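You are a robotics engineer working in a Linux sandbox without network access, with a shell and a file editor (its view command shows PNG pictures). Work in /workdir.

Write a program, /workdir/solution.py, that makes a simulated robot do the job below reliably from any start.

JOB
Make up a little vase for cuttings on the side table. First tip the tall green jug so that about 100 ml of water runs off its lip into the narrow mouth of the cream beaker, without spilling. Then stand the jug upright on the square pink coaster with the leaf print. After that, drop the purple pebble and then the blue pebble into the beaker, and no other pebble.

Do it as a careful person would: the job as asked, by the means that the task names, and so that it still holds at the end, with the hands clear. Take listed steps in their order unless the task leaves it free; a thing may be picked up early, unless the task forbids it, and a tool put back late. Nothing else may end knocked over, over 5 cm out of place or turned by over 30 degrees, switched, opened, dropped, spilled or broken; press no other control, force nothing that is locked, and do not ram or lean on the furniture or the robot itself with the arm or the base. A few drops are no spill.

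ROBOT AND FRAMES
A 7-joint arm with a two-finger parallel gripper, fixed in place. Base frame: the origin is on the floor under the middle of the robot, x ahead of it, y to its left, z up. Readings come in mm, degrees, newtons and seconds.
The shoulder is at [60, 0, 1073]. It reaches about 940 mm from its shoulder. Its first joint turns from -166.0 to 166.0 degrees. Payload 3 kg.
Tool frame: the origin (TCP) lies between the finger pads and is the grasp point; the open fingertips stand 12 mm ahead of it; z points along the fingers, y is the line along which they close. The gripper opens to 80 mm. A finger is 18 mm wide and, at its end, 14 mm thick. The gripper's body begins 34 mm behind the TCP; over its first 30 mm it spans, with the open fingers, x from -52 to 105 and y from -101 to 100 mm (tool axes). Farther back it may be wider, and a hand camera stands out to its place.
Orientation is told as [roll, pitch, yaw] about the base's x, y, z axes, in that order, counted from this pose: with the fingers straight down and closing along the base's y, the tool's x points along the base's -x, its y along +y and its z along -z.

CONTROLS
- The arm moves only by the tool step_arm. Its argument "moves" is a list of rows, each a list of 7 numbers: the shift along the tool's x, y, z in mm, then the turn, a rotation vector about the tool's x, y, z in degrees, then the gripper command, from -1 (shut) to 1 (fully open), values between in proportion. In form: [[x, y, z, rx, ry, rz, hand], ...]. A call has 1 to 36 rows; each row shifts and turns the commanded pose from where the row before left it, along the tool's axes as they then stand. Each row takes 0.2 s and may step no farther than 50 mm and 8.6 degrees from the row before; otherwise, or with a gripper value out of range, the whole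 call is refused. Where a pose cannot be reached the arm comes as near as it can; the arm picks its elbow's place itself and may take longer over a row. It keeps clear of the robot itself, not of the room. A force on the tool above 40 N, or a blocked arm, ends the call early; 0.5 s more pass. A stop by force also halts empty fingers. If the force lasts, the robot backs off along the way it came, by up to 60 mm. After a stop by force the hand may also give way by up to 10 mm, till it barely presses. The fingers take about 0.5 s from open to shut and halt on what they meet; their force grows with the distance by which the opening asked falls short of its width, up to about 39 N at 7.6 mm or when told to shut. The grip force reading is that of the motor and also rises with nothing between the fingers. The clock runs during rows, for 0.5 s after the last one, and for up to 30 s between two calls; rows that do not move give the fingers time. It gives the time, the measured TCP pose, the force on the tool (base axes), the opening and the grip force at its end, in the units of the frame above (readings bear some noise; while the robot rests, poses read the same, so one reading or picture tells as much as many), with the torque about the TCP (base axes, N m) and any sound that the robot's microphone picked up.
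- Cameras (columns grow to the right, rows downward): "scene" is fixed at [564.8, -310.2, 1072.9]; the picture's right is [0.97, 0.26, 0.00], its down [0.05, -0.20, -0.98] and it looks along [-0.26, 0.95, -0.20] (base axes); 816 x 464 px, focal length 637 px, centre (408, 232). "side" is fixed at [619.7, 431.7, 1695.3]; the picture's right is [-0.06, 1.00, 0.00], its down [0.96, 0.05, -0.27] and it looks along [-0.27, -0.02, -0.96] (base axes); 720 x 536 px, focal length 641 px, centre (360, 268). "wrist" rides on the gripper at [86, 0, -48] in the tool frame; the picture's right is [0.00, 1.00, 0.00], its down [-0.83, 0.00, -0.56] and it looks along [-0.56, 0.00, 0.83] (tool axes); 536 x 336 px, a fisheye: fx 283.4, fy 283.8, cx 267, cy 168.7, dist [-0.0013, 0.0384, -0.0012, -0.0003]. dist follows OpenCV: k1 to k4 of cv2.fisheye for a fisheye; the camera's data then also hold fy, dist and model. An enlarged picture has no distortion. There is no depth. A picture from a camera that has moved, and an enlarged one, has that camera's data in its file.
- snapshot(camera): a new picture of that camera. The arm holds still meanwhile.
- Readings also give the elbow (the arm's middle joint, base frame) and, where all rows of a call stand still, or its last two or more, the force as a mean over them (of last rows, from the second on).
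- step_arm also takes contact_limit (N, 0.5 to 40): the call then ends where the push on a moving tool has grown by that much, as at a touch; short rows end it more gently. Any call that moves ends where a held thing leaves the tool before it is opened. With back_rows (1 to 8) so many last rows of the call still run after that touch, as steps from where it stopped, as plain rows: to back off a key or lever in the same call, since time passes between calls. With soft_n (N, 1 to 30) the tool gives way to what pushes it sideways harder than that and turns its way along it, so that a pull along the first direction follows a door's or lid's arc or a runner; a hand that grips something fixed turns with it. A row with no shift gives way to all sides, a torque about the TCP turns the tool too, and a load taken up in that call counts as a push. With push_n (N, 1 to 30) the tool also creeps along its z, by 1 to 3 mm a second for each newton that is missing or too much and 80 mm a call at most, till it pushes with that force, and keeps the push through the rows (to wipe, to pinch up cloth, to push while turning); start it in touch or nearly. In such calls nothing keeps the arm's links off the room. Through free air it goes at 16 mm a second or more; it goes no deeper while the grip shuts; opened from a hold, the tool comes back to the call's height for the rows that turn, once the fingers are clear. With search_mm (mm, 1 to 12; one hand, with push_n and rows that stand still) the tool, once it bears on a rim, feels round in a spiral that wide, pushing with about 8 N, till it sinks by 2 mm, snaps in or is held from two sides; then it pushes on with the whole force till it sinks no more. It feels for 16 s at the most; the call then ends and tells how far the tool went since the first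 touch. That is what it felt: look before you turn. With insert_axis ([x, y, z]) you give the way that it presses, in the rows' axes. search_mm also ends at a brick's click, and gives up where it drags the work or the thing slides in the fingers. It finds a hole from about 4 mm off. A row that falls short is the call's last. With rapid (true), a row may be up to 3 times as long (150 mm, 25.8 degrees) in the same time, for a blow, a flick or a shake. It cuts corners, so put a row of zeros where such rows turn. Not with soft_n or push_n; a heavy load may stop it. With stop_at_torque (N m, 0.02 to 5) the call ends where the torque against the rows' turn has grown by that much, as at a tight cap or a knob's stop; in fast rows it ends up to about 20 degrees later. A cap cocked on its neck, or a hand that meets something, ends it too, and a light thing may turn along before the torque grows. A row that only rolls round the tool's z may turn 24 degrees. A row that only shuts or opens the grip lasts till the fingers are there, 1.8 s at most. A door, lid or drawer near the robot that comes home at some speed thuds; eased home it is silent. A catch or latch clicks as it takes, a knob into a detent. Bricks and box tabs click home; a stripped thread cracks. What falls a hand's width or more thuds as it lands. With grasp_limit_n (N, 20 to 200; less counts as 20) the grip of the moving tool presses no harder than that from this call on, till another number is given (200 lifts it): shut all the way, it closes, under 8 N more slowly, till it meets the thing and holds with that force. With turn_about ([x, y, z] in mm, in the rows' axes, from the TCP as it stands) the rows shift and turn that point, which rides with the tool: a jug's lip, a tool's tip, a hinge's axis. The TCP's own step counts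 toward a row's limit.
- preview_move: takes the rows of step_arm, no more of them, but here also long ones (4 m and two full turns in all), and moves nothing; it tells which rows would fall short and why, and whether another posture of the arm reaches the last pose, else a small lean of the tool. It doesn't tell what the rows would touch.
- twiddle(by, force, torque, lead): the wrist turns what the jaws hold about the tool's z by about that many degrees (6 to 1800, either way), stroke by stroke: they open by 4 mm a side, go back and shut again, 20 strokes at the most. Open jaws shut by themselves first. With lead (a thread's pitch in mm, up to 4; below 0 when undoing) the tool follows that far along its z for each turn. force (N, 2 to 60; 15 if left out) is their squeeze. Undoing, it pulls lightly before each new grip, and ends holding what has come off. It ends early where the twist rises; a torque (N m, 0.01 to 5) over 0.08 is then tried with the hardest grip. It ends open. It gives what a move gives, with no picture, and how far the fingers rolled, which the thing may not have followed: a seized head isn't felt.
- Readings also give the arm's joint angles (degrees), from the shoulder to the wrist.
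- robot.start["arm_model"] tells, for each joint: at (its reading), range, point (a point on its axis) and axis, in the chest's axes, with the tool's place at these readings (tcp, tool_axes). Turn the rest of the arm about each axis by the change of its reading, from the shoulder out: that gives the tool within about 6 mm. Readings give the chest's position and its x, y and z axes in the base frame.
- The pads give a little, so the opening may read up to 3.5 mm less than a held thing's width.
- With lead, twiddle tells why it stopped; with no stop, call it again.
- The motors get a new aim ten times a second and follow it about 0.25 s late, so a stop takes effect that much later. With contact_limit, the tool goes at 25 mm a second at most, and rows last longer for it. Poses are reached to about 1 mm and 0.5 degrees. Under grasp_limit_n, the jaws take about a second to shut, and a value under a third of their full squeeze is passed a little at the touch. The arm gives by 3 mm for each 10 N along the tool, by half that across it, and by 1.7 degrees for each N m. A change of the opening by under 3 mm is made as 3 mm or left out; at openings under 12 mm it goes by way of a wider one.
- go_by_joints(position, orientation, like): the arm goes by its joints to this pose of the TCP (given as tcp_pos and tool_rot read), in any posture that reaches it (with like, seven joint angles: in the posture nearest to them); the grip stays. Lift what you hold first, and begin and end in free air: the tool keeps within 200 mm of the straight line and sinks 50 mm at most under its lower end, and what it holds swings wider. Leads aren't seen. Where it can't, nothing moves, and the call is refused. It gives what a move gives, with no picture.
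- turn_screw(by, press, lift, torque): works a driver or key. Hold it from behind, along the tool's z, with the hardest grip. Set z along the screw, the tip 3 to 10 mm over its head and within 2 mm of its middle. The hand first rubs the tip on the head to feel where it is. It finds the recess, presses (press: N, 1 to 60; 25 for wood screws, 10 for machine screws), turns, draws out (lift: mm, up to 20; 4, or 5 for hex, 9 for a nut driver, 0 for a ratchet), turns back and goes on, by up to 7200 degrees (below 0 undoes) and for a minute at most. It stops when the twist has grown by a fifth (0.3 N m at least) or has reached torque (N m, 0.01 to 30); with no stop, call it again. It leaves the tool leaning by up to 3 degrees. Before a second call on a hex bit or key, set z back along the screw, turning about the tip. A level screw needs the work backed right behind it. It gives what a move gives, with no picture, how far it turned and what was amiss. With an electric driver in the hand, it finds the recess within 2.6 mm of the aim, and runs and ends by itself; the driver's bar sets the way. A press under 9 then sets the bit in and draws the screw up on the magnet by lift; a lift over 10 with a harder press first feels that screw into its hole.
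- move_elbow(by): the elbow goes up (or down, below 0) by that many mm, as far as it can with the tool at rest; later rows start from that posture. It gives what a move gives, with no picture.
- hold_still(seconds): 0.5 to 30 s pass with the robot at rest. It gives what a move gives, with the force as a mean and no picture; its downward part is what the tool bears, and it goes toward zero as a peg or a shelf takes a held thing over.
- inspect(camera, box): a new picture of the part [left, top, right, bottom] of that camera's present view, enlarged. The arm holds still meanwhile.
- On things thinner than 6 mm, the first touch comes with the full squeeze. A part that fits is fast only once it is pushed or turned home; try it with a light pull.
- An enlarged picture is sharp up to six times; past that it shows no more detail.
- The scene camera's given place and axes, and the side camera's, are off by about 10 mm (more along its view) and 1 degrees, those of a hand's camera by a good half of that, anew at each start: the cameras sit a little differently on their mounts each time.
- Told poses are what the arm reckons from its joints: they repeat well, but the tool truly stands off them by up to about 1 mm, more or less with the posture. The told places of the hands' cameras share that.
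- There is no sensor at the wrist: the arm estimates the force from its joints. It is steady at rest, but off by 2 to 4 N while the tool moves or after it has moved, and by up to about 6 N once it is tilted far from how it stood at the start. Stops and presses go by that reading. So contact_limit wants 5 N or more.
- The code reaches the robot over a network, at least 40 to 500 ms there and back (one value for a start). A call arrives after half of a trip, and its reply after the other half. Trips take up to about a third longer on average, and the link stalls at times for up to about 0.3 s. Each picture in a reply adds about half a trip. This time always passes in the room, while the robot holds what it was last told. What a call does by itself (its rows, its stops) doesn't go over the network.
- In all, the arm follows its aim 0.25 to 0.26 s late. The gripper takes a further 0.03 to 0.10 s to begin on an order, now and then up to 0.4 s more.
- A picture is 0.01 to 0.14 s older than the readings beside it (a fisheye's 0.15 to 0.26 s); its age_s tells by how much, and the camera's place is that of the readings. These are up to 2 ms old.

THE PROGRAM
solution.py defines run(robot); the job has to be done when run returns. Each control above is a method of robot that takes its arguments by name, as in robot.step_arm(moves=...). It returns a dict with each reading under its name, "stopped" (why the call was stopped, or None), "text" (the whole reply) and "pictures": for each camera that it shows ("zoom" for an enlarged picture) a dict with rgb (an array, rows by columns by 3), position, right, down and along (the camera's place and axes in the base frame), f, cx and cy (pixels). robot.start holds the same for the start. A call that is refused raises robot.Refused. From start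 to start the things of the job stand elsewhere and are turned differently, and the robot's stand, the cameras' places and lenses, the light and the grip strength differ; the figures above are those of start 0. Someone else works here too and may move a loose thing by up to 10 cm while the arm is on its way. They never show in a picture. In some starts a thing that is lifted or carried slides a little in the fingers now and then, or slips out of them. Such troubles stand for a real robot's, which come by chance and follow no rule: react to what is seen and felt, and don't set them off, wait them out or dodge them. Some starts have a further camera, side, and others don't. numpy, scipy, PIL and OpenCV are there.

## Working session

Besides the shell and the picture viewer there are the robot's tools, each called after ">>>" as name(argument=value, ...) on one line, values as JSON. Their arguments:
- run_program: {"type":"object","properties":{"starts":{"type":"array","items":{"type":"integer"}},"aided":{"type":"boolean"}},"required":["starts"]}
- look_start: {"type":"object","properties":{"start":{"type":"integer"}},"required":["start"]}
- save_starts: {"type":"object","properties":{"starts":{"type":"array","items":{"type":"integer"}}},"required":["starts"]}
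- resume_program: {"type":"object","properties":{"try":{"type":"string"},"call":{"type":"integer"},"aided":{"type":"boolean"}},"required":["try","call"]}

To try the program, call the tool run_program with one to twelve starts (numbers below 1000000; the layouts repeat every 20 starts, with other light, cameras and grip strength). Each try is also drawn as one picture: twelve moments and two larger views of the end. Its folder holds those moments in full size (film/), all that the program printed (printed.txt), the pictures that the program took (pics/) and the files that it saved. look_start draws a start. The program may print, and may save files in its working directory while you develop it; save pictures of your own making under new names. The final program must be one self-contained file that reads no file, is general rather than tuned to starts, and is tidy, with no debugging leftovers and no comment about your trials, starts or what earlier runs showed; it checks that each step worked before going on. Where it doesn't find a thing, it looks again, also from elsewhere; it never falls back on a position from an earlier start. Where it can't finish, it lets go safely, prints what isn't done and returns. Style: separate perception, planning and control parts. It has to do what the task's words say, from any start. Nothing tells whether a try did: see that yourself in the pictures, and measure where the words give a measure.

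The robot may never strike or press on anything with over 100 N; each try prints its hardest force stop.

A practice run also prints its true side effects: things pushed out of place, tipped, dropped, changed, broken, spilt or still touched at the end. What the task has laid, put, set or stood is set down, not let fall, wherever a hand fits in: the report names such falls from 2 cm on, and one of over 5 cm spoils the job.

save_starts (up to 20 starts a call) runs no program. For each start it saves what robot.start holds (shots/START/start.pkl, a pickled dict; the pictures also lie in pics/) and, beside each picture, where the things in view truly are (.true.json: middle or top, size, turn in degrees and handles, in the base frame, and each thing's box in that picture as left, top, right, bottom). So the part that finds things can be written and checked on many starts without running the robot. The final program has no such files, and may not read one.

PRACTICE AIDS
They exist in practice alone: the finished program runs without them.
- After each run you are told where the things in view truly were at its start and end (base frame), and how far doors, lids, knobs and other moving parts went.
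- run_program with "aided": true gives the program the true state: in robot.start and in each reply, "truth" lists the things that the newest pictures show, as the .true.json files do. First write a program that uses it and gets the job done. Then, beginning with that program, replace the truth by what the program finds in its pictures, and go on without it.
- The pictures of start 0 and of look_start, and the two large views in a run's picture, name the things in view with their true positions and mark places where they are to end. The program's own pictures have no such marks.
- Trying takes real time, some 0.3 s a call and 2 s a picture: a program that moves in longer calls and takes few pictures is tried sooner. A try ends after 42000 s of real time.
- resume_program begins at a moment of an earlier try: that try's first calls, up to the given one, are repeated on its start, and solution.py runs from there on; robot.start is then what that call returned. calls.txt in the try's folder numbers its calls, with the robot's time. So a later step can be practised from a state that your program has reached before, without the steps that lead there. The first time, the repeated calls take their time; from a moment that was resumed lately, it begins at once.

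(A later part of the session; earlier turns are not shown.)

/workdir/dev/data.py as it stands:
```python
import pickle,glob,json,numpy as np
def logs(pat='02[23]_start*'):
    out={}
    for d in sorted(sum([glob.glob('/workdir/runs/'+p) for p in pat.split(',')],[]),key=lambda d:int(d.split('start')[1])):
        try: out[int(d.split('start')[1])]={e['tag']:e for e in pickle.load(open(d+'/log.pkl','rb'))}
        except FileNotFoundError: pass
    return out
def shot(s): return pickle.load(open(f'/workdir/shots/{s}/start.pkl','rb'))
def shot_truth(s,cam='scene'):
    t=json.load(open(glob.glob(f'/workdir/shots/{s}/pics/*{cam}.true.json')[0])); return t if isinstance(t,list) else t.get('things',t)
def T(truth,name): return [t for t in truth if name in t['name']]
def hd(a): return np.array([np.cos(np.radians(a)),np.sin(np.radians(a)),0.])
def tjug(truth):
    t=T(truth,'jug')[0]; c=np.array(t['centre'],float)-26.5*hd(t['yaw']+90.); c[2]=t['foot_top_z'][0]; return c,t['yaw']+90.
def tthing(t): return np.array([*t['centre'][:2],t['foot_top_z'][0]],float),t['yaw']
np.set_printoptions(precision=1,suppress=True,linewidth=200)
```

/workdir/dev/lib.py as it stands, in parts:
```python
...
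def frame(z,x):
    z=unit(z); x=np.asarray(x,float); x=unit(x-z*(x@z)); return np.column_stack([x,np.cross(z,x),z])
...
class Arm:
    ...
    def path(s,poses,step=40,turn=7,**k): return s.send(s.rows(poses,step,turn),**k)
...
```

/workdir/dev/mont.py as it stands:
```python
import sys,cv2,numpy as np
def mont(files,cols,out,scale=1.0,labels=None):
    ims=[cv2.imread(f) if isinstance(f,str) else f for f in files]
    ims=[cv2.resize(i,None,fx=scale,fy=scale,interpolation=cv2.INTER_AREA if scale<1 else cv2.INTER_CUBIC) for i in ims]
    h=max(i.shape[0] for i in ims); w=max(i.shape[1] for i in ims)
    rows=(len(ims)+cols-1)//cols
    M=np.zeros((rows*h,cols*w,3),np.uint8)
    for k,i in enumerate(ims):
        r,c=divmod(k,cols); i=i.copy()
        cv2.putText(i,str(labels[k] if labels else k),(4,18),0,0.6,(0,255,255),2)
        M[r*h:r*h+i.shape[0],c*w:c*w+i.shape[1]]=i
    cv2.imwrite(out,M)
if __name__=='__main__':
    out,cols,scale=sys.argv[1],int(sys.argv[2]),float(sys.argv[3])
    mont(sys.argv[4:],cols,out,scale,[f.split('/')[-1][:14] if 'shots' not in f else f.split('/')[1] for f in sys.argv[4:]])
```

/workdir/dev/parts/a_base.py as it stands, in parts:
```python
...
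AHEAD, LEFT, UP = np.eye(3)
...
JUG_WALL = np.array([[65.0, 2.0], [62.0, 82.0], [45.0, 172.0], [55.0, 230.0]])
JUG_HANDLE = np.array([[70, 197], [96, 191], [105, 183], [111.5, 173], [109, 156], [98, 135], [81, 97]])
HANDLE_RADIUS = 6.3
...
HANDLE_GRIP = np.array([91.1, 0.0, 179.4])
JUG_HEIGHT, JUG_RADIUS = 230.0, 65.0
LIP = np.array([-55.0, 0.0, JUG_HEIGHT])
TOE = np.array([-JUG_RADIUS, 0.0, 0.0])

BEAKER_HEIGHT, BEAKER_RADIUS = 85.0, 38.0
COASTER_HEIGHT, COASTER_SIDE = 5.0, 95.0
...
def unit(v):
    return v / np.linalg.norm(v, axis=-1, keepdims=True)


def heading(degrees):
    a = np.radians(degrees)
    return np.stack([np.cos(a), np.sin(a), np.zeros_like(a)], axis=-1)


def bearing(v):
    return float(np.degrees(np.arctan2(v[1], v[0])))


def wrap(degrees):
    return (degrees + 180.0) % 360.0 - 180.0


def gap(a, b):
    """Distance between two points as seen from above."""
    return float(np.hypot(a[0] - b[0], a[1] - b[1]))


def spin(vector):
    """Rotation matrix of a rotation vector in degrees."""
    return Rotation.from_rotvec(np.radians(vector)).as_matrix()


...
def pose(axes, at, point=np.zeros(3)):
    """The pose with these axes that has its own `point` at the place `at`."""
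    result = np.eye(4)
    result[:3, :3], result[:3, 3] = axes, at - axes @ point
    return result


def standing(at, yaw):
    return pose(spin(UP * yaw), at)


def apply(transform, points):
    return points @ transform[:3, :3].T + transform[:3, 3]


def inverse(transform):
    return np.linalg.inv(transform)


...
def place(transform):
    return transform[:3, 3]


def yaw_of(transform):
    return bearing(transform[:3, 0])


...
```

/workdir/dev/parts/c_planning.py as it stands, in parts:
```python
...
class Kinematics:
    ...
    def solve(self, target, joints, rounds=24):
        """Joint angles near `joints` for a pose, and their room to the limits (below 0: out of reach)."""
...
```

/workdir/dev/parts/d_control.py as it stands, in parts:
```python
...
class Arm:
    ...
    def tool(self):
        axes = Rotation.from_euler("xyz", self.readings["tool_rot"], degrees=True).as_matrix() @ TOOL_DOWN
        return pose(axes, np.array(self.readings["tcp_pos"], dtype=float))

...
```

View /workdir/tmp/a.png

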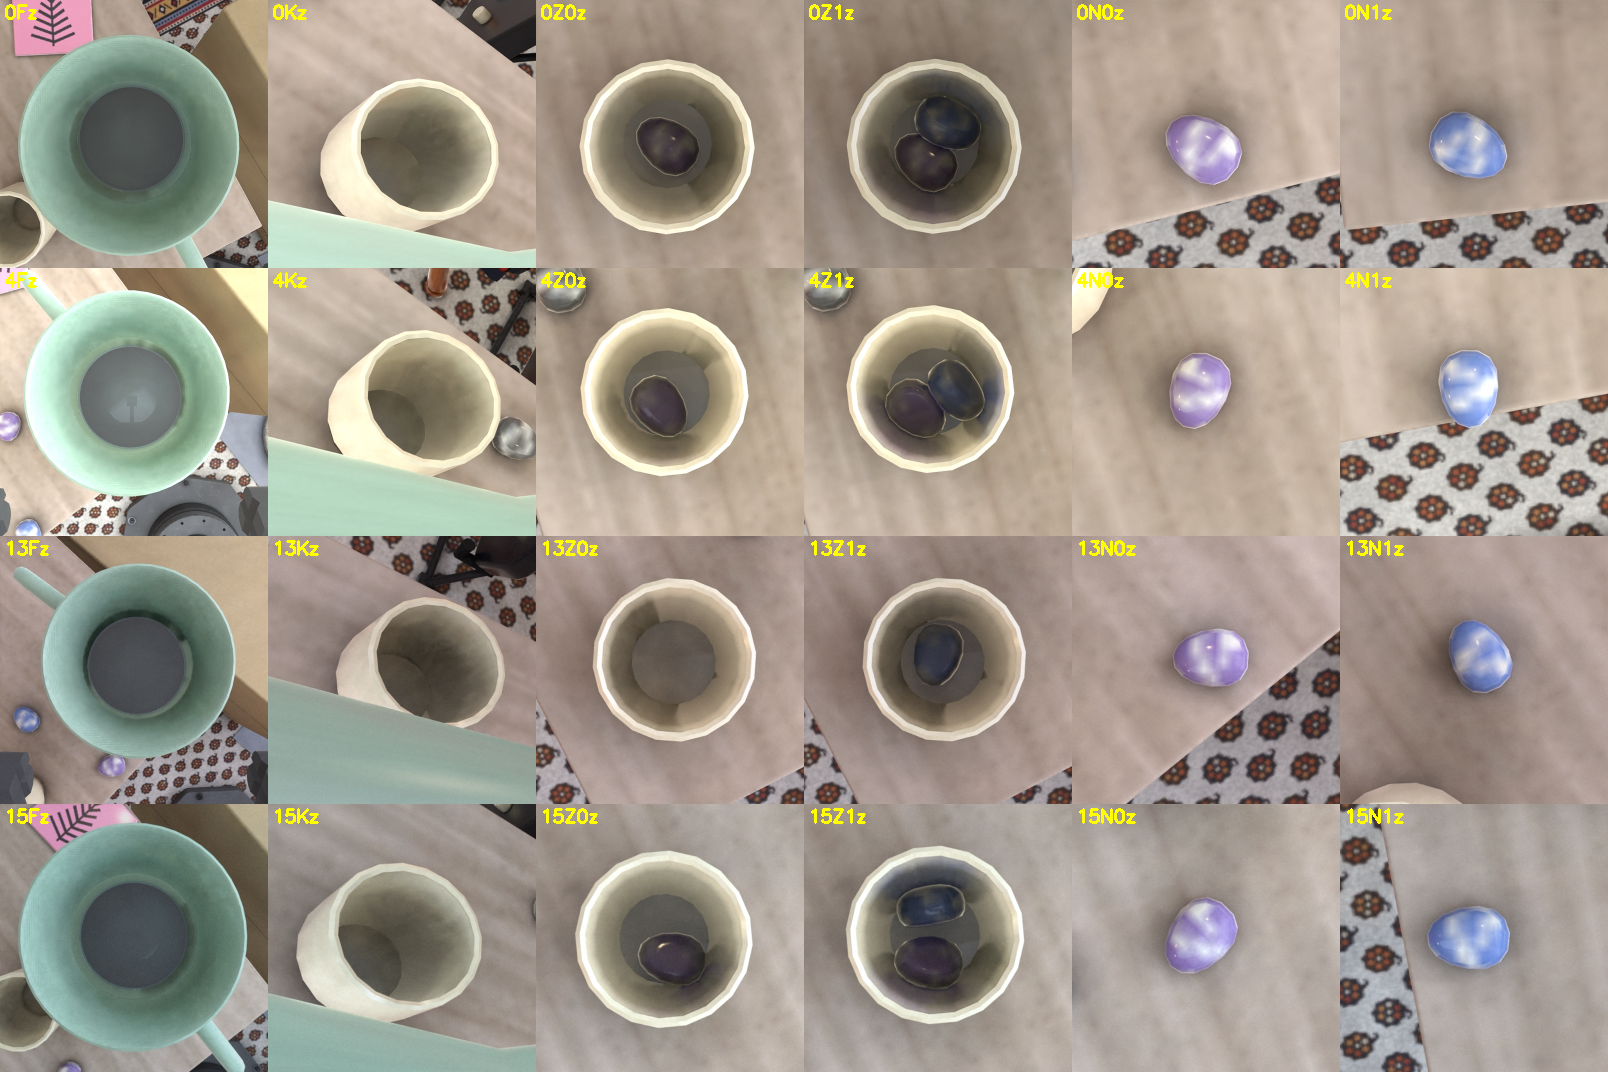

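```bash
cd /workdir; cat runs/023_start0/pics/$(ls runs/023_start0/pics | grep wrist.json | head -1); cat > dev/parts/b_perception.py <<'E'
# ---------------------------------------------------------------------------------------------
# Perception
# ---------------------------------------------------------------------------------------------

MAP_STEP = 2.0


class View:
    """A picture and the camera that took it; `camera` is the told pose until it is corrected."""

    def __init__(self, picture, tool=None):
        self.rgb = picture["rgb"].astype(np.float32)
        axes = Rotation.from_matrix(np.column_stack([picture[key] for key in ("right", "down", "along")]))
        self.camera = self.told = pose(axes.as_matrix(), np.array(picture["position"], dtype=float))
        self.tool = tool
        self.focal = np.array([picture["f"], picture.get("fy", picture["f"])])
        self.centre = np.array([picture["cx"], picture["cy"]])
        self.fisheye = np.r_[picture["dist"][::-1], 1.0] if picture.get("model") == "fisheye" else None
        red, green, blue = np.moveaxis(self.rgb, -1, 0)
        self.light = (red + green + blue) / 3
        self.redness, self.blueness = np.log((red + 8) / (green + 8)), np.log((blue + 8) / (green + 8))

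    def pixels(self, local):
        """Columns and rows of points in the camera's frame."""
        if self.fisheye is None:
            return self.centre + self.focal * local[..., :2] / np.maximum(local[..., 2:], 1e-3)
        off_axis = np.linalg.norm(local[..., :2], axis=-1, keepdims=True) + 1e-9
        angle = np.arctan2(off_axis, local[..., 2:])
        return self.centre + self.focal * local[..., :2] / off_axis * angle * np.polyval(self.fisheye, angle ** 2)

    def project(self, points):
        return self.pixels(apply(inverse(self.camera), points))

    def read(self, image, pixels):
        """The image's values at these pixels; NaN outside it."""
        return map_coordinates(image.astype(np.float32), [pixels[..., 1], pixels[..., 0]], order=1, cval=np.nan)

    def box(self, point, radius):
        """The part of the picture that shows a ball round a point."""
        half = radius * self.focal[0] / np.linalg.norm(point - place(self.camera))
        corners = np.clip(self.project(point) + [[-half], [half]], 0, self.light.shape[::-1])
        return [int(v) for v in corners.ravel()]


def level_grid(middle, reach):
    """Points on a level square round `middle`: a picture read at them is a map seen from above."""
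    steps = np.arange(-reach, reach + 1, MAP_STEP)
    return middle + steps[:, None, None] * LEFT + steps[None, :, None] * AHEAD


def ring(radius, z, count):
    """Points of a level circle, and the directions along it."""
    angles = np.arange(count) * 360.0 / count
    return heading(angles) * radius + UP * z, heading(angles + 90)


def along_path(corners, step):
    """Points along a line of straight pieces, clear of its corners, and the directions along it."""
    points, directions = [], []
    for start, end in zip(corners, corners[1:]):
        count = max(1, int(np.linalg.norm(end - start) / step))
        points.append(start + np.outer((np.arange(count) + 0.5) / count, end - start))
        directions.append(np.tile(unit(end - start), (count, 1)))
    return np.vstack(points), np.vstack(directions)


# Each shape gives, in its own frame, the points of its outline as seen from an eye, with the
# direction along the outline and the direction across it in which its `tone` falls. `mask` is
# high where the tone is, and `top` is the level outline by which the shape is searched for.

class JugShape:
    name, height, yaws = "green jug", JUG_HEIGHT, [0.0]
    handle = np.insert(JUG_HANDLE.astype(float), 1, 0.0, axis=1)

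    def tone(self, view):
        return view.rgb[..., 1] - view.rgb[..., 0]

    def mask(self, view):
        return np.clip((-0.03 - view.redness) / 0.06, 0, 1)

    def top(self):
        points, _ = ring(JUG_WALL[-1, 0], 0, 48)
        return points, unit(points)

    def covers(self, eye, points):
        """Whether the jug's body lies on the lines of sight through these points."""
        rays = unit(points - eye)
        on_ray = points[:, None] + rays[:, None] * np.r_[-250:-20:5, -20:20:0.5, 20:250:5][:, None]
        wall = np.interp(on_ray[..., 2], JUG_WALL[:, 1], JUG_WALL[:, 0], left=-1, right=-1)
        return (np.hypot(on_ray[..., 0], on_ray[..., 1]) < wall).any(axis=1)

    def outline(self, eye):
        profile, slopes = along_path(np.insert(JUG_WALL, 1, 0.0, axis=1), 6)
        cosines = (profile[:, 0] + slopes[:, 0] / slopes[:, 2] * (eye[2] - profile[:, 2])) / gap(eye, UP)
        grazed = np.abs(cosines) < 0.98
        curves = [ring(radius, z, 72) for radius, z in JUG_WALL[[0, 1, 3]]]
        for side in (-1, 1):
            out = heading(bearing(eye) + side * np.degrees(np.arccos(cosines[grazed])))
            curves.append([out * part[grazed, :1] + UP * part[grazed, 2:] for part in (profile, slopes)])
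        points, directions = (np.tile(np.vstack(part), (2, 1)) for part in zip(*curves))
        directions[len(points) // 2:] *= -1
        across = unit(np.cross(directions, points - eye))
        keep = self.covers(eye, points - 1.5 * across) & ~self.covers(eye, points + 0.7 * across)

        tube, along = (np.tile(part, (2, 1)) for part in along_path(self.handle, 4))
        along[len(tube) // 2:] *= -1
        aside = unit(np.cross(along, tube - eye))
        beyond = unit(tube + (HANDLE_RADIUS + 2) * aside - eye)
        clear = np.linalg.norm(np.cross(beyond[:, None], tube - eye), axis=-1).min(axis=1) > HANDLE_RADIUS + 1
        clear &= ~self.covers(eye, tube + (HANDLE_RADIUS + 4) * aside) & ~self.covers(eye, tube)
        return (np.vstack([points[keep], (tube + HANDLE_RADIUS * aside)[clear]]),
                np.vstack([directions[keep], along[clear]]), np.vstack([across[keep], aside[clear]]))


class BeakerShape:
    """Known by the edge between its bright rim and its darker inside."""
    name, height, yaws = "cream beaker", BEAKER_HEIGHT, [0.0]

    def tone(self, view):
        return 0.4 * view.light

    def mask(self, view):
        return np.log(view.light + 8) * 2.5

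    def top(self):
        points, _ = ring(BEAKER_MOUTH, 0, 48)
        return points, -unit(points)

    def outline(self, eye):
        points, along = ring(BEAKER_MOUTH, BEAKER_HEIGHT, 60)
        return points, along, unit(np.cross(along, points - eye))


class CoasterShape:
    name, height, yaws = "pink coaster", COASTER_HEIGHT, np.arange(0.0, 90.0, 5.0)
    border = along_path(heading(np.arange(45.0, 406.0, 90.0)) * COASTER_SIDE / np.sqrt(2), 7)

    def tone(self, view):
        return (view.rgb[..., 0] + view.rgb[..., 2]) / 2 - view.rgb[..., 1]

    def mask(self, view):
        return np.clip(np.minimum(view.redness - 0.12, view.blueness - 0.02) / 0.06, 0, 1)

    def top(self):
        points, along = self.border
        return points, np.cross(along, UP)

    def outline(self, eye):
        points, along = self.border
        points = points + UP * COASTER_HEIGHT
        return points, along, -unit(np.cross(along, points - eye))


JUG, BEAKER, COASTER = JugShape(), BeakerShape(), CoasterShape()


def search(view, shape, middle, reach):
    """The pose of a standing shape within `reach` of `middle` whose top fits best, and a score up to 1."""
    margin = 36
    grid = level_grid(middle + UP * shape.height, reach + margin * MAP_STEP)
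    flat = cv2.GaussianBlur(view.read(shape.mask(view), view.project(grid)), (5, 5), 0.9)
    slopes = np.nan_to_num(np.array(np.gradient(flat))[::-1])
    slopes /= np.hypot(np.linalg.norm(slopes, axis=0), 0.08)
    size, best = len(grid) - 2 * margin, (-1.0, None)
    for yaw in shape.yaws:
        points, across = (part @ spin(UP * yaw).T for part in shape.top())
        score = np.zeros((size, size), dtype=np.float32)
        for (column, row), (x, y) in zip(np.rint(points[:, :2] / MAP_STEP).astype(int) + margin, across[:, :2]):
            part = slopes[:, row:row + size, column:column + size]
            score -= x * part[0] + y * part[1]
        row, column = np.unravel_index(score.argmax(), score.shape)
        if score.max() / len(points) > best[0]:
            best = score.max() / len(points), standing(grid[row + margin, column + margin] - UP * shape.height, yaw)
    return best[1], best[0]


def trace(view, shape, seen, reach):
    """Looks for the edges within `reach` pixels of a shape's outline; `seen` is its pose in the camera's frame.

    Gives the outline's points that have an edge, for each the plane through the camera in which that
    edge lies (scaled so that distances from it come in pixels), and how many points were in view.
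    """
    points, along, across = shape.outline(place(inverse(seen)))
    rays, along, across = unit(apply(seen, points)), along @ seen[:3, :3].T, across @ seen[:3, :3].T
    steps = np.arange(-reach - 2, reach + 2.1, 0.5)
    pixels = view.pixels(rays[:, None] + across[:, None] * steps[:, None] / view.focal[0])
    tones, masks = (view.read(image, pixels) for image in (shape.tone(view), shape.mask(view)))
    in_view = np.isfinite(tones).all(axis=1)
    fall = -2 * gaussian_filter1d(np.nan_to_num(tones), 1.5, axis=1, order=1)
    fitting = np.clip(-20 * gaussian_filter1d(np.nan_to_num(masks), 2.5, axis=1, order=1), 0, 1)
    index = 3 + (np.clip(fall, 0, 12) * fitting * np.exp(-0.5 * (steps / (reach + 1)) ** 2))[:, 3:-3].argmax(axis=1)
    rows = np.arange(len(points))
    for _ in range(2):
        index = np.clip(index - 1 + fall[rows[:, None], index[:, None] + [-1, 0, 1]].argmax(axis=1), 1, len(steps) - 2)
    before, peak, after = (fall[rows, index + step] for step in (-1, 0, 1))
    found = in_view & (peak > 2.0) & (peak >= np.maximum(before, after)) & (fitting[rows, index] > 0.3)
    offset = steps[index] + 0.25 * (after - before) / np.maximum(2 * peak - before - after, 1e-6)
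    planes = unit(np.cross(along, rays + across * offset[:, None] / view.focal[0]))
    planes *= np.sign((planes * across).sum(axis=1, keepdims=True)) * view.focal[0]
    return points[found], planes[found], int(in_view.sum())


def fit(pairs, model, spreads, reaches):
    """Fits outlines to edges. `pairs` are (view, shape); `model(x)` gives each shape's pose in its camera's frame.

    The unknowns x are expected within `spreads` of zero. Gives x and, for each pair, the share of its
    outline that lies on an edge.
    """
    x, spreads = np.zeros(len(spreads)), np.array(spreads, dtype=float)

    def misses(values):
        return [(unit(apply(seen, points)) * planes).sum(axis=1)
                for seen, (points, planes, _) in zip(model(values), traces)]

    for reach in reaches:
        traces = [trace(view, shape, seen, reach) for (view, shape), seen in zip(pairs, model(x))]
        miss = np.hstack(misses(x))
        slopes = np.column_stack([np.hstack(misses(x + step)) - miss for step in 0.01 * np.eye(len(x))]) / 0.01
        change = np.zeros(len(x))
        for scale in (reach, reach / 2, reach / 4, reach / 4):
            weighted = slopes.T / (1 + ((miss + slopes @ change) / max(scale, 0.5)) ** 2)
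            change = -np.linalg.solve(weighted @ slopes + np.diag(spreads ** -2), weighted @ miss + x / spreads ** 2)
        x = x + change
    return x, np.array([(np.abs(miss) < max(1.2, reaches[-1] / 1.5)).sum() / max(count, 25)
                        for miss, (_, _, count) in zip(misses(x), traces)])


def moved(thing, x, y, z, turn):
    return standing(place(thing) + [x, y, z], yaw_of(thing) + turn)


def refine(view, shape, thing, rise=0.01, reaches=(6, 3, 2)):
    """The pose of a standing thing near `thing` that fits the picture, and the share of its outline seen there."""
    x, (share,) = fit([(view, shape)], lambda x: [inverse(view.camera) @ moved(thing, *x)], [10, 10, rise, 5], reaches)
    return moved(thing, *x), share


def with_handle(view, jug):
    """The jug, turned to where the picture shows its handle."""
    def score(turned):
        tube = along_path(JUG.handle, 6)[0]
        green = np.nan_to_num(view.read(mask, view.project(apply(turned, tube))))
        return np.where(JUG.covers(apply(inverse(turned), place(view.camera)), tube), 0.3, green).mean()

    mask = cv2.blur(JUG.mask(view), (5, 5))
    return max((standing(place(jug), yaw) for yaw in range(0, 360, 3)), key=score)


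def spot_jug(view):
    """Roughly where the jug stands, by the size of the largest smooth green patch in a view from the side."""
    smooth = cv2.GaussianBlur(view.light, (0, 0), 1.0)
    grain = cv2.blur(np.abs(cv2.Laplacian(smooth, cv2.CV_32F)) / (smooth + 20), (7, 7))
    grey = (np.abs(view.redness) < 0.2) & (np.abs(view.redness + view.blueness) < 0.1) & (view.light > 100) & (view.light < 235)
    redness, blueness = (cv2.blur(tint - np.median(tint[grey]), (3, 3)) for tint in (view.redness, view.blueness))
    green = (redness < -0.08) & (blueness < -0.02) & (blueness > -0.3)
    seeds = cv2.erode((green & (grain < 0.012)).astype(np.uint8), np.ones((11, 11)))
    count, labels, stats, _ = cv2.connectedComponentsWithStats(seeds)
    if count < 2 or stats[1:, cv2.CC_STAT_AREA].max() < 400:
        return None
    seed = (labels == 1 + stats[1:, cv2.CC_STAT_AREA].argmax()).astype(np.uint8)
    rows, columns = np.nonzero(cv2.dilate(seed, np.ones((25, 25))) & green)
    ray = np.r_[(np.array([columns.mean(), rows.mean()]) - view.centre) / view.focal, 1.0]
    depth = view.focal[0] * np.sqrt(JUG_SIDE_AREA * np.linalg.norm(ray) / len(rows))
    return apply(view.camera, ray * depth) - UP * 0.47 * JUG_HEIGHT


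E
python3 - <<'E'
p='/workdir/dev/parts/a_base.py'; s=open(p).read()
s=s.replace("JUG_HEIGHT, JUG_RADIUS = 230.0, 65.0\n","JUG_HEIGHT, JUG_RADIUS, JUG_SIDE_AREA = 230.0, 65.0, 28000.0\n").replace("BEAKER_HEIGHT, BEAKER_RADIUS = 85.0, 38.0","BEAKER_HEIGHT, BEAKER_RADIUS, BEAKER_MOUTH = 85.0, 38.0, 31.5")
open(p,'w').write(s)
E
cat > dev/load.py <<'E'
import sys; sys.path.insert(0,'/workdir/dev')
from data import *
from mont import mont
for _p in ('a_base','b_perception','c_planning','d_control'): exec(compile(open(f'/workdir/dev/parts/{_p}.py').read(),_p,'exec'))
E
cat > tmp/t.py <<'E'
exec(open('/workdir/dev/load.py').read())
import time
for s in range(20):
    v=View(shot(s)['pictures']['scene']); J,_=tjug(shot_truth(s)); t=time.time(); e=spot_jug(v); print(s,None if e is None else (e-J).round(),end='; ')
print(time.time()-t)
L=logs()
for s,l in L.items():
    e=l['A']; v=View(e['pic'],e['tool']); tr=l['C']['truth']; J,jy=tjug(tr); B,_=tthing(T(tr,'beaker')[0]); C,cy=tthing(T(tr,'coaster')[0])
    t=time.time(); o=''
    j,sc=max((search(v,JUG,J+[30,-20,dz],150) for dz in range(-43,50,10)),key=lambda r:r[1]); j=with_handle(v,j); j,sh=refine(v,JUG,j,rise=20)
    o+=f'J {place(j)-J} {wrap(yaw_of(j)-jy):.1f} {sc:.2f} {sh:.2f}'
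    b,sc=search(v,BEAKER,place(j),360); b,sh=refine(v,BEAKER,b); o+=f' B {(place(b)-B)[:2]} {sc:.2f} {sh:.2f}'
    c,sc=search(v,COASTER,place(j),360); c,sh=refine(v,COASTER,c); o+=f' C {(place(c)-C)[:2]} {(yaw_of(c)-cy+45)%90-45:.1f} {sc:.2f} {sh:.2f}'
    print(s,o,round(time.time()-t,1))
E
python3 tmp/t.py
```

```text
{"position": [55.5, 521.6, 1153.6], "right": [0.0005, 1.0, 0.0016], "down": [0.8271, -0.0013, 0.5621], "along": [0.5621, 0.0011, -0.8271], "f": 283.4, "cx": 267.0, "cy": 168.7, "fy": 283.8, "dist": [-0.0013, 0.0384, -0.0012, -0.0003], "model": "fisheye", "age_s": 0.23}0 [ 30.  15. -26.]; 1 [ 35. -20. -16.]; 2 [ 89. -42. -55.]; 3 [-31. -56. -15.]; 4 [ 55. -31. -26.]; 5 [ 10. -63. -40.]; 6 [ 65. -18. -40.]; 7 [  1. 101. -87.]; 8 [ 12.  80. -50.]; 9 [ 53. -10. -49.]; 10 [147. -51. -33.]; 11 [ 55. -88. -52.]; 12 [ 25. -28.  -4.]; 13 [ 51. -24. -30.]; 14 [ -1.  58. -48.]; 15 [  80. -131.  -85.]; 16 [ 54. -32. -47.]; 17 [ 48. -12. -15.]; 18 [ 30. -91. -43.]; 19 [ 37.  -3. -47.]; 0.027597665786743164
0 J [-5.2  1.4 -0.3] 0.3 0.95 0.97 B [-5.8  0.8] 0.98 1.00 C [-5.9  3.5] 0.1 0.96 1.00 0.6
3 J [ 3.3 -2.2 -6.7] 0.2 0.95 0.99 B [ 2.3 -2.2] 0.97 1.00 C [ 2.6 -1.7] 0.3 0.93 1.00 0.5
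4 J [  5.5   4.9 -11.5] 0.6 0.95 0.99 B [4.7 4.8] 0.97 1.00 C [4.9 6.6] 0.3 0.95 1.00 0.5
5 J [ 2.4  6.  -0.6] -0.3 0.95 0.94 B [3.3 5.5] 0.97 1.00 C [2.6 5. ] -0.3 0.94 1.00 0.5
6 J [-2.5  3.2  3.1] 0.4 0.95 0.97 B [-3.7  1.9] 0.96 0.98 C [-3.5  5. ] 0.6 0.92 1.00 0.5
7 J [ 2.3  0.4 -6.6] -0.1 0.94 0.99 B [4.  3.9] 0.70 0.77 C [3.9 3.3] -0.3 0.94 1.00 0.4
8 J [  1.4   0.9 -19.2] 0.3 0.77 0.92 B [-0.6  1.7] 0.93 0.95 C [0.5 3.7] 0.2 0.47 0.50 0.4
10 J [-2.1 -0.1 -2.7] 0.0 0.95 0.97 B [-0.9  0.7] 0.98 1.00 C [-0.5  0.9] -0.2 0.93 1.00 0.4
11 J [-7.6 -6.3 10.1] -0.1 0.95 0.97 B [-9.4 -6.9] 0.95 1.00 C [-10.2  -6.6] -0.0 0.95 1.00 0.4
13 J [  8.   -1.3 -19.3] 0.2 0.95 0.96 B [ 8.3 -1.3] 0.72 0.65 C [9.4 1.4] 0.1 0.91 1.00 0.5
15 J [1.3 4.6 6.4] -0.8 0.94 0.97 B [1.8 8.2] 0.93 0.92 C [3.2 9.2] -0.2 0.94 1.00 0.4
16 J [ -3.9  -3.8 -10.2] 0.4 0.95 0.99 B [-3.7 -4.1] 0.97 1.00 C [-4.4 -4.2] 0.4 0.94 1.00 0.5
18 J [  2.   -2.9 -10.6] -0.2 0.95 0.99 B [ 2.5 -3.5] 0.89 0.88 C [ 2.1 -3.9] -0.7 0.95 1.00 0.5
```

```bash
cd /workdir
python3 - <<'E'
p='/workdir/dev/parts/b_perception.py'; s=open(p).read()
s=s.replace('''def fit(pairs, model, spreads, reaches):
    """Fits outlines to edges. `pairs` are (view, shape); `model(x)` gives each shape's pose in its camera's frame.

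    The unknowns x are expected within `spreads` of zero. Gives x and, for each pair, the share of its
    outline that lies on an edge.
    """''','''def fit(pairs, model, spreads, reaches, first=None):
    """Fits outlines to edges. `pairs` are (view, shape); `model(x)` gives each shape's pose in its camera's frame.

    The unknowns x are expected within `spreads` of zero. The edges are looked for once for each of
    `reaches`, the first time at the poses `first` if they are given. Gives x and, for each pair, the
    share of its outline that lies on an edge.
    """''')
s=s.replace('''    for reach in reaches:
        traces = [trace(view, shape, seen, reach) for (view, shape), seen in zip(pairs, model(x))]
''','''    for reach in reaches:
        traces = [trace(view, shape, seen, reach) for (view, shape), seen in zip(pairs, first or model(x))]
        first = None
''')
s=s.replace("for scale in (reach, reach / 2, reach / 4, reach / 4):","for scale in (4 * reach, reach, reach / 2, reach / 4, reach / 4):")
s+='''def locate(view, shape, near, reach, rises=(0.0,)):
    """A standing thing's pose within `reach` of the point `near`, or None; `rises` are heights to try."""
    thing, score = max((search(view, shape, near + UP * rise, reach) for rise in rises), key=lambda found: found[1])
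    if score < 0.35:
        return None
    if shape is JUG:
        thing = with_handle(view, thing)
    thing, share = refine(view, shape, thing, rise=20.0 if len(rises) > 1 else 0.01)
    return thing if share > 0.6 else None


class Mount:
    """How the hand's camera truly sits, compared with what the robot tells."""

    def __init__(self, shift=np.zeros(3), turn=np.zeros(3), offset=np.zeros(3)):
        self.shift, self.turn, self.offset = shift, turn, offset

    def camera(self, view):
        axes = view.tool[:3, :3]
        return pose(spin(axes @ self.turn) @ view.told[:3, :3], place(view.told) - self.offset + axes @ self.shift)


def calibrate(sightings):
    """Fits the camera's mount, the table's height and the things' poses to sightings (view, shape, pose).

    Gives the mount, the poses by shape, and the share of each sighting's outline that agrees.
    """
    views = list({id(view): view for view, _, _ in sightings}.values())
    offset = np.linalg.lstsq(np.vstack([np.hstack([np.eye(3), view.tool[:3, :3]]) for view in views]
                                       + [0.3 * np.eye(6)[:3]]),
                             np.hstack([place(view.told) - place(view.tool) for view in views] + [np.zeros(3)]),
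                             rcond=None)[0][:3]
    guesses = {shape: thing for _, shape, thing in reversed(sightings)}
    table = np.median([place(thing)[2] for _, _, thing in sightings])

    def unpack(x):
        things = {shape: moved(thing, dx, dy, table + x[6] - place(thing)[2], turn)
                  for (shape, thing), (dx, dy, turn) in zip(guesses.items(), x[7:].reshape(-1, 3))}
        return Mount(x[:3], x[3:6], offset), things

    def model(x):
        mount, things = unpack(x)
        return [inverse(mount.camera(view)) @ things[shape] for view, shape, _ in sightings]

    first = [inverse(view.camera) @ (thing if shape is JUG else moved(thing, 0, 0, 0, 90 * round(
        (yaw_of(guesses[shape]) - yaw_of(thing)) / 90))) for view, shape, thing in sightings]
    x, shares = fit([sighting[:2] for sighting in sightings], model, [8] * 3 + [1] * 3 + [30] + [20, 20, 5] * len(guesses),
                    (3, 4, 2, 2), first)
    return (*unpack(x), shares)


'''
open(p,'w').write(s)
p='/workdir/dev/parts/a_base.py'; s=open(p).read()
s=s.replace("28000.0","24500.0"); open(p,'w').write(s)
E
cat > dev/calib.py <<'E'
def survey(l,tags):
    V={t:View(l[t]['pic'],l[t]['tool']) for t in tags}
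    J,_=tjug(l['A']['truth']); j=locate(V['A'],JUG,J+[30,-20,13],150,range(-70,71,10)); S=[(V['A'],JUG,j)]; near={JUG:j}
    for t,v in V.items():
        for sh in (JUG,BEAKER,COASTER):
            if t=='A' and sh is JUG: continue
            if t=='P':
                continue
            th=locate(v,sh,place(near[sh]),40,(-24,-12,0,12,24)) if sh in near else locate(v,sh,place(j),360)
            if th is not None: S.append((v,sh,th)); near.setdefault(sh,th)
    m,things,shares=calibrate(S); names=[[k for k in V if V[k] is v][0]+sh.name.split()[1][0] for v,sh,_ in S]
    return m,things,dict(zip(names,shares.round(2)))
E
cat > tmp/t.py <<'E'
exec(open('/workdir/dev/load.py').read()); exec(open('/workdir/dev/calib.py').read())
import time
L=logs(); M={}
for s,l in L.items():
    tr=l['C']['truth']; J,jy=tjug(tr); B,_=tthing(T(tr,'beaker')[0]); C,cy=tthing(T(tr,'coaster')[0]); t=time.time()
    m,th,sh=survey(l,'ABCDF'); o=m.offset; M[s]=(m.shift,m.turn,m.offset,[th[k] for k in (JUG,BEAKER,COASTER)])
    print(s,'mount',m.shift,m.turn,o,'J',place(th[JUG])+o-J,round(wrap(yaw_of(th[JUG])-jy),1),'B',(place(th[BEAKER])+o-B)[:2],'C',(place(th[COASTER])+o-C)[:2],len(sh),{k:float(v) for k,v in sh.items() if v<0.8},round(time.time()-t,1))
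pickle.dump(M,open('/workdir/tmp/mounts.pkl','wb'))
E
python3 tmp/t.py
```

```text
0 mount [4.8 2.  3.4] [-0.3 -0.2  0.5] [-0.8  0.8  0.3] J [-0.1  1.2 -0.4] -0.3 B [-0.4  1.2] C [-0.8  1.6] 14 {} 1.6
3 mount [ 0.1  0.8 -5.6] [ 0.2 -0.1 -0.1] [-0.7 -0.5 -0.5] J [-0.  -0.9 -2.3] 0.1 B [-2.1 -0.7] C [-1.7  0.5] 15 {} 1.7
4 mount [  3.9   2.7 -11.5] [-0.2 -0.2  0.3] [1.1 0.1 0.1] J [ 1.3  1.6 -0.5] 0.5 B [1.1 1.6] C [0.8 2.1] 15 {'Bj': 0.66, 'Cj': 0.64, 'Dj': 0.74} 1.6
5 mount [-3.1  5.3 -1.9] [ 0.1  0.  -0.2] [-0.8  0.6  0.2] J [-0.7  0.5 -0.5] -0.2 B [-0.5 -0.8] C [-0.7 -0.1] 11 {'Bj': 0.64, 'Dj': 0.73} 1.5
6 mount [-0.9  3.4  4.7] [-0.4 -0.4  0.4] [-1.  -0.7 -0.3] J [-1.5 -0.5 -1.3] 0.1 B [-1.5 -1.2] C [-1.6 -1.3] 15 {'Bj': 0.78} 1.4
7 mount [ 3.6 -2.8 -6.5] [-0.2 -0.1 -0.5] [1.1 0.2 0.5] J [1.8 0.9 0.5] 0.6 B [1.2 0.9] C [1.  1.9] 15 {'Ab': 0.78, 'Bj': 0.74, 'Cj': 0.7} 1.4
8 mount [ 10.5  -3.4 -13.8] [-0.6  0.  -0.3] [ 0.7 -0.8  0. ] J [ 2.  -0.5 -0.1] -0.1 B [ 1.6 -1.6] C [ 1.3 -0.4] 11 {'Bc': 0.63, 'Cj': 0.79, 'Cc': 0.63} 1.5
10 mount [ 4.9 -0.3  1.4] [-0.1 -0.5 -0. ] [ 1.1 -0.5  0.2] J [ 0.4 -0.7 -1.3] -0.4 B [ 0.  -0.3] C [-0.2 -0.6] 14 {'Cj': 0.64, 'Dj': 0.69, 'Fb': 0.77} 1.3
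11 mount [-0.9 -4.9 13. ] [-0.1  0.4 -0. ] [-1.3 -0.5  0.6] J [-0.6  0.1 -0.3] 0.1 B [-1.4 -0.4] C [-1.8  0.4] 13 {'Cj': 0.66} 1.3
13 mount [  8.4  -2.1 -20.1] [-0.4 -0.5 -0. ] [-0.6 -0.8 -0. ] J [ 0.8 -1.3  1.3] 0.8 B [-0.1 -1.1] C [ 0.3 -0.3] 14 {'Ab': 0.67, 'Bj': 0.7, 'Bc': 0.63, 'Cj': 0.69} 1.4
15 mount [-2.4 -1.4  5.9] [-0.5 -0.4 -1.3] [ 0.6 -1.7  0.3] J [ 0.9 -0.8 -1. ] 0.1 B [-0.2 -1.5] C [ 0.8 -0.5] 13 {'Cj': 0.69, 'Dj': 0.76, 'Fj': 0.78, 'Fb': 0.6, 'Fc': 0.67} 1.4
16 mount [ 8.5 -3.3 -5.7] [ 0.1 -0.1  0.3] [-1.   0.6  0.3] J [-0.8  0.3 -1.4] 0.6 B [-0.7  1.5] C [-0.7  0.6] 15 {} 1.6
18 mount [ 4.7 -3.6 -9.9] [ 0.2  0.2 -0.2] [ 0.5  0.9 -0.3] J [ 0.6  1.1 -0. ] 0.2 B [0.5 0.9] C [0.9 1.7] 13 {'Dc': 0.77} 1.6
```

```bash
cd /workdir; cat >> dev/calib.py <<'E'
def mounts():
    return {s:(Mount(a,b,c),dict(zip((JUG,BEAKER,COASTER),th))) for s,(a,b,c,th) in pickle.load(open('/workdir/tmp/mounts.pkl','rb')).items()}
def cview(e,m,key='pic'):
    v=View(e[key],e['tool']); v.camera=m.camera(v); return v
def overlay(v,items,k=2,reach=3):
    im=cv2.resize(v.rgb.astype(np.uint8)[...,::-1],None,fx=k,fy=k,interpolation=cv2.INTER_CUBIC)
    for sh,th in items:
        seen=inverse(v.camera)@th; pts=sh.outline(place(inverse(seen)))[0]
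        for p in v.project(apply(th,pts)):
            if np.abs(p).max()<3000: cv2.circle(im,tuple(np.rint((p+.5)*k-.5).astype(int)),1,(0,0,255),-1)
        P,pl,_=trace(v,sh,seen,reach); r=(unit(apply(seen,P))*pl).sum(1)
        for p,e in zip(v.project(apply(th,P)),r):
            cv2.circle(im,tuple(np.rint((p+.5)*k-.5).astype(int)),1,(255,0,0) if abs(e)<1.2 else (0,255,255),-1)
    return im
E
cat > tmp/t.py <<'E'
exec(open('/workdir/dev/load.py').read()); exec(open('/workdir/dev/calib.py').read())
L=logs(); M=mounts(); ims=[]
for s,tags in ((4,'BD'),(0,'BP')):
    m,th=M[s]
    for t in tags: ims.append(overlay(cview(L[s][t],m),th.items()))
mont(ims,2,'/workdir/tmp/a.png',0.8)
E
python3 tmp/t.py
```

```text
(no output)
```

View /workdir/tmp/a.png

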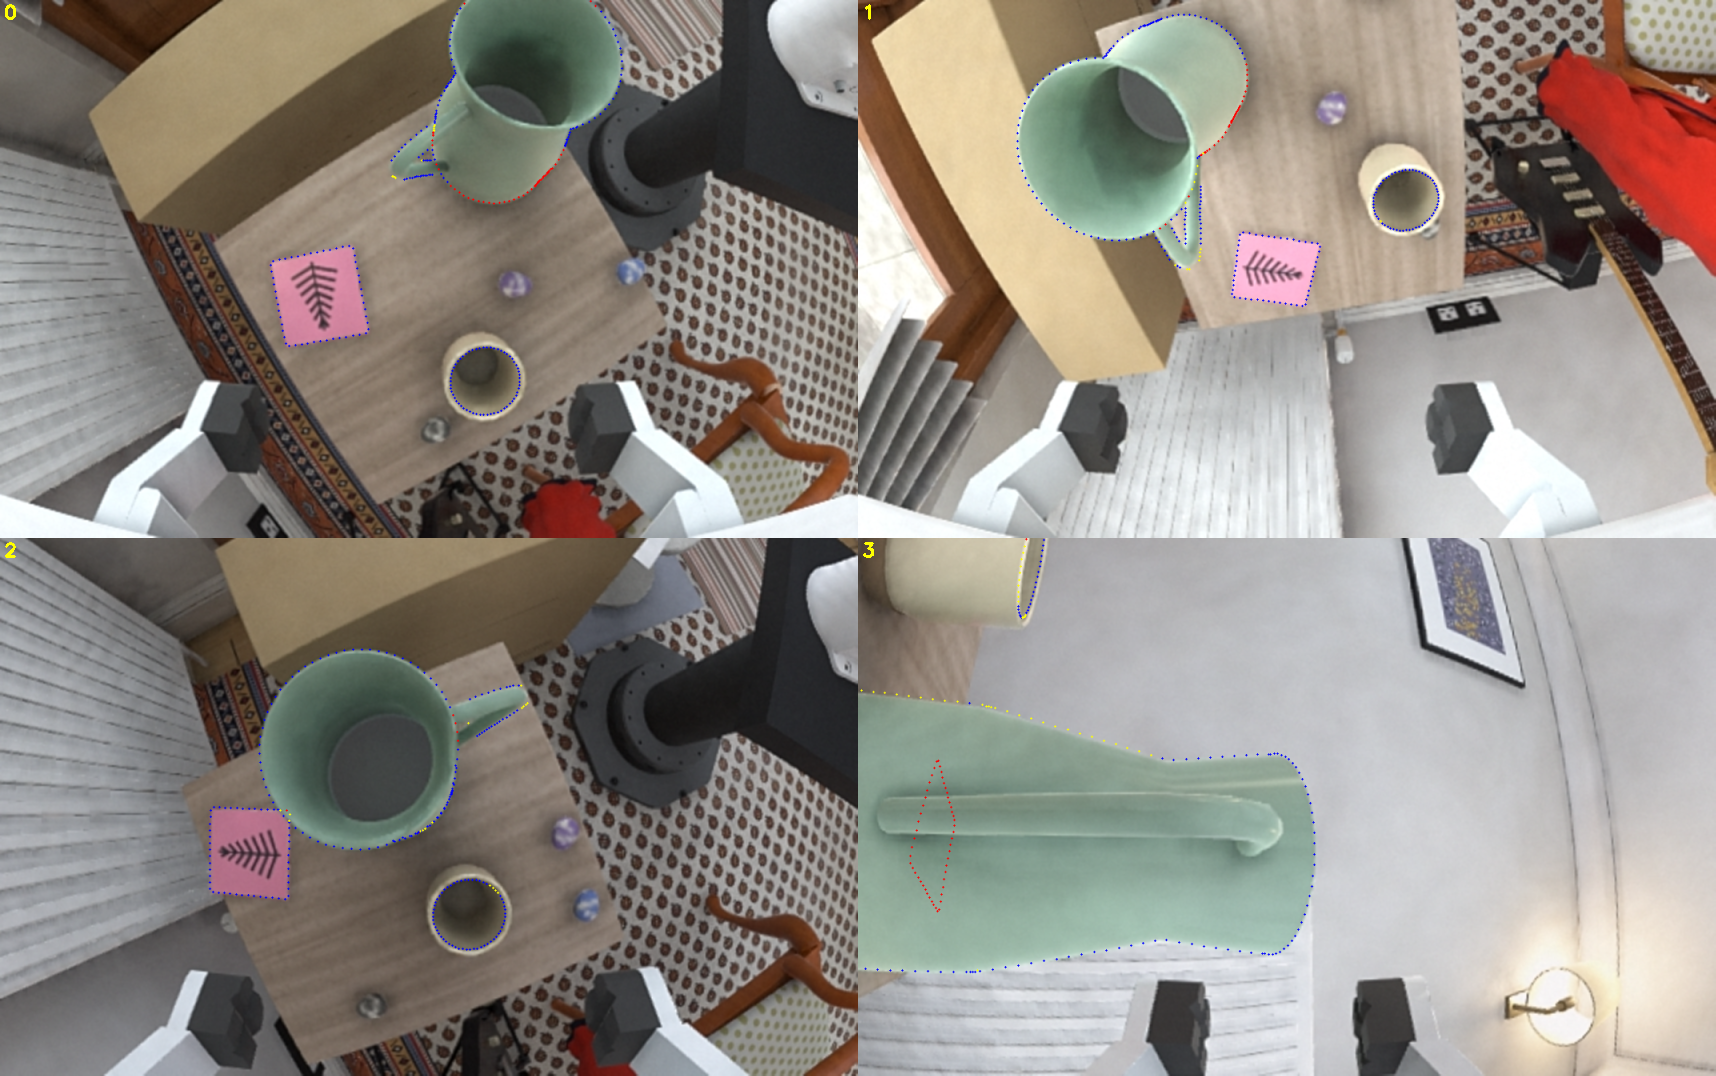

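```bash
cd /workdir; cat > tmp/t.py <<'E'
exec(open('/workdir/dev/load.py').read()); exec(open('/workdir/dev/calib.py').read())
L=logs(); M=mounts(); R={}
for s,l in L.items():
    m,th=M[s]; j=th[JUG]
    if 'F2' in l:
        v=cview(l['F2'],m); j=locate(v,JUG,place(j),40)
    o=f'{s} '
    for t in ('P','G0'):
        v=cview(l[t],m); j2,sh=refine(v,JUG,j,rise=3); o+=f'{t} {spin(-UP*yaw_of(j))@(place(j2)-place(j))} {sh:.2f} '
        seen=inverse(v.camera)@j2; P,pl,_=trace(v,JUG,seen,3); d=np.linalg.norm(apply(seen,P),axis=1); r=-(unit(apply(seen,P))*pl).sum(1)*d/v.focal[0]
        R.setdefault(t,[]).append(np.c_[P,r])
    print(o)
    for t in 'AF':
        v=cview(l[t],m); seen=inverse(v.camera)@th[JUG]; P,pl,_=trace(v,JUG,seen,3); d=np.linalg.norm(apply(seen,P),axis=1); R.setdefault(t,[]).append(np.c_[P,-(unit(apply(seen,P))*pl).sum(1)*d/v.focal[0]])
    for t,key in (('C','pic'),('D','pic'),('K','pic'),('K','zoom'),('Z0','pic'),('Z0','zoom')):
        if t not in l: continue
        v=cview(l[t],m,key); b,sh=refine(v,BEAKER,th[BEAKER],reaches=(6,3,2) if key=='pic' else (20,10,8)); seen=inverse(v.camera)@b; P,pl,_=trace(v,BEAKER,seen,3 if key=='pic' else 8); d=np.linalg.norm(apply(seen,P),axis=1)
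        a=np.degrees(np.arctan2(P[:,1],P[:,0]))-T(l[t]['truth'],'beaker')[0]['yaw']
        R.setdefault('b'+t+key,[]).append(np.c_[a%360,(unit(apply(seen,P))*pl).sum(1)*d/v.focal[0]]); R.setdefault('d'+t+key,[]).append(inverse(v.camera)[:3,:3]@(place(b)-place(th[BEAKER])))
np.set_printoptions(precision=2)
for t in ('P','G0','A','F'):
    a=np.vstack(R[t]); a=a[np.hypot(a[:,0],a[:,1])<66]
    print(t,[(z,sg,round(float(np.median(a[k,3])),2)) for z in (0,10,30,50,70,90,110,130,150,170,190,210,229) for sg in (-1,1) if (k:=(a[:,2]>=z)&(a[:,2]<z+(19 if z else 9))&(a[:,1]*sg>0)).sum()>5])
for k in R:
    if k[0]=='b':
        a=np.vstack(R[k]); print(k,np.array([np.median(a[(a[:,0]//30)==i,1]) for i in range(12)]),np.mean(R['d'+k[1:]],0),np.std(R['d'+k[1:]],0))
E
python3 tmp/t.py
```

```text
0 P [-2.   0.4  1.2] 1.00 G0 [1.8 0.9 0.1] 0.90 
3 P [-2.1 -0.8  3.2] 0.96 G0 [-2.7 -0.7  4. ] 0.70 
4 P [-2.7 -1.2  3. ] 0.82 G0 [ 0.  -0.2  1.4] 0.74 
5 P [-1.4 -0.7  1.1] 0.94 G0 [-0.3 -0.2  0.4] 0.90 
6 P [-2.2 -0.4  1.8] 0.87 G0 [-0.2 -0.   1.1] 0.82 
7 P [-2.1  2.1 -0. ] 0.89 G0 [ 0.4  1.8 -0.4] 0.91 
8 P [-1.8 -1.5  1.7] 1.00 G0 [-0.4 -0.6  0.6] 0.86 
10 P [-4.1  1.8  2.3] 0.94 G0 [ 0.5  2.2 -0.1] 0.90 
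11 P [-1.7 -0.   0.7] 1.00 G0 [ 1.2  0.5 -1. ] 0.91 
13 P [-0.2  0.4 -1.6] 0.98 G0 [-0.9  0.5 -0.5] 0.66 
15 P [-3.  -0.4  2.5] 0.89 G0 [0.4 0.3 0.8] 0.74 
16 P [-2.2  0.3  2.2] 0.99 G0 [-0.8  0.6  1.3] 0.89 
18 P [-2.  -1.1  1.3] 0.85 G0 [-0.8 -1.1  0.9] 0.82 
P [(0, -1, -0.05), (10, -1, -0.16), (10, 1, 0.65), (30, -1, -0.03), (30, 1, 0.49), (50, -1, 0.0), (50, 1, 0.36), (70, -1, -0.33), (70, 1, -0.05), (90, -1, -0.59), (90, 1, -0.31), (110, -1, -0.52), (110, 1, -0.33), (130, -1, -0.69), (130, 1, -0.33), (150, -1, -0.73), (150, 1, -0.39), (170, -1, 0.45), (170, 1, 0.06), (190, -1, 0.38), (190, 1, -0.09), (210, -1, 0.5), (210, 1, -0.22), (229, -1, 0.11), (229, 1, 0.06)]
G0 [(30, -1, -0.01), (50, -1, -0.03), (70, -1, -0.07), (90, -1, -0.16), (110, -1, -0.22), (130, -1, -0.26), (150, -1, -0.2), (170, -1, 0.34), (170, 1, -0.02), (190, -1, 0.29), (190, 1, -0.14), (210, -1, 0.1), (210, 1, -0.21), (229, -1, 0.09), (229, 1, 0.01)]
A [(0, -1, -0.24), (0, 1, 0.08), (70, -1, -0.8), (70, 1, 0.04), (229, -1, 0.07), (229, 1, 0.05)]
F [(229, -1, 0.03), (229, 1, 0.0)]
bCpic [0.79 0.84 0.77 0.8  0.87 0.71 0.83 0.98 0.98 0.76 0.7  0.78] [-0.46  0.09  0.  ] [0.34 0.22 0.  ]
bDpic [0.7  0.65 0.83 0.92 0.78 0.85 0.77 0.73 0.76 0.85 0.88 0.75] [-0.17 -0.03 -0.02] [0.26 0.27 0.19]
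bKpic [0.95 0.74 0.96 0.94 0.88 0.84 1.08 0.98 0.97 0.91 1.06 0.88] [-0.41 -0.14 -0.36] [1.28 1.09 1.07]
bKzoom [0.83 0.85 0.98 0.93 1.14 1.25 1.32 1.39 1.3  1.3  1.24 1.03] [ 0.15  0.88 -0.04] [0.89 0.41 0.84]
bZ0pic [1.09 1.17 0.91 0.95 1.   0.92 0.93 1.02 0.97 0.99 1.   0.97] [-0.29 -0.23  0.01] [0.36 0.75 0.02]
bZ0zoom [1.16 1.17 1.11 1.09 1.19 1.15 1.08 1.15 1.18 1.22 1.25 1.06] [0.34 0.48 0.  ] [1.13 0.86 0.01]
```

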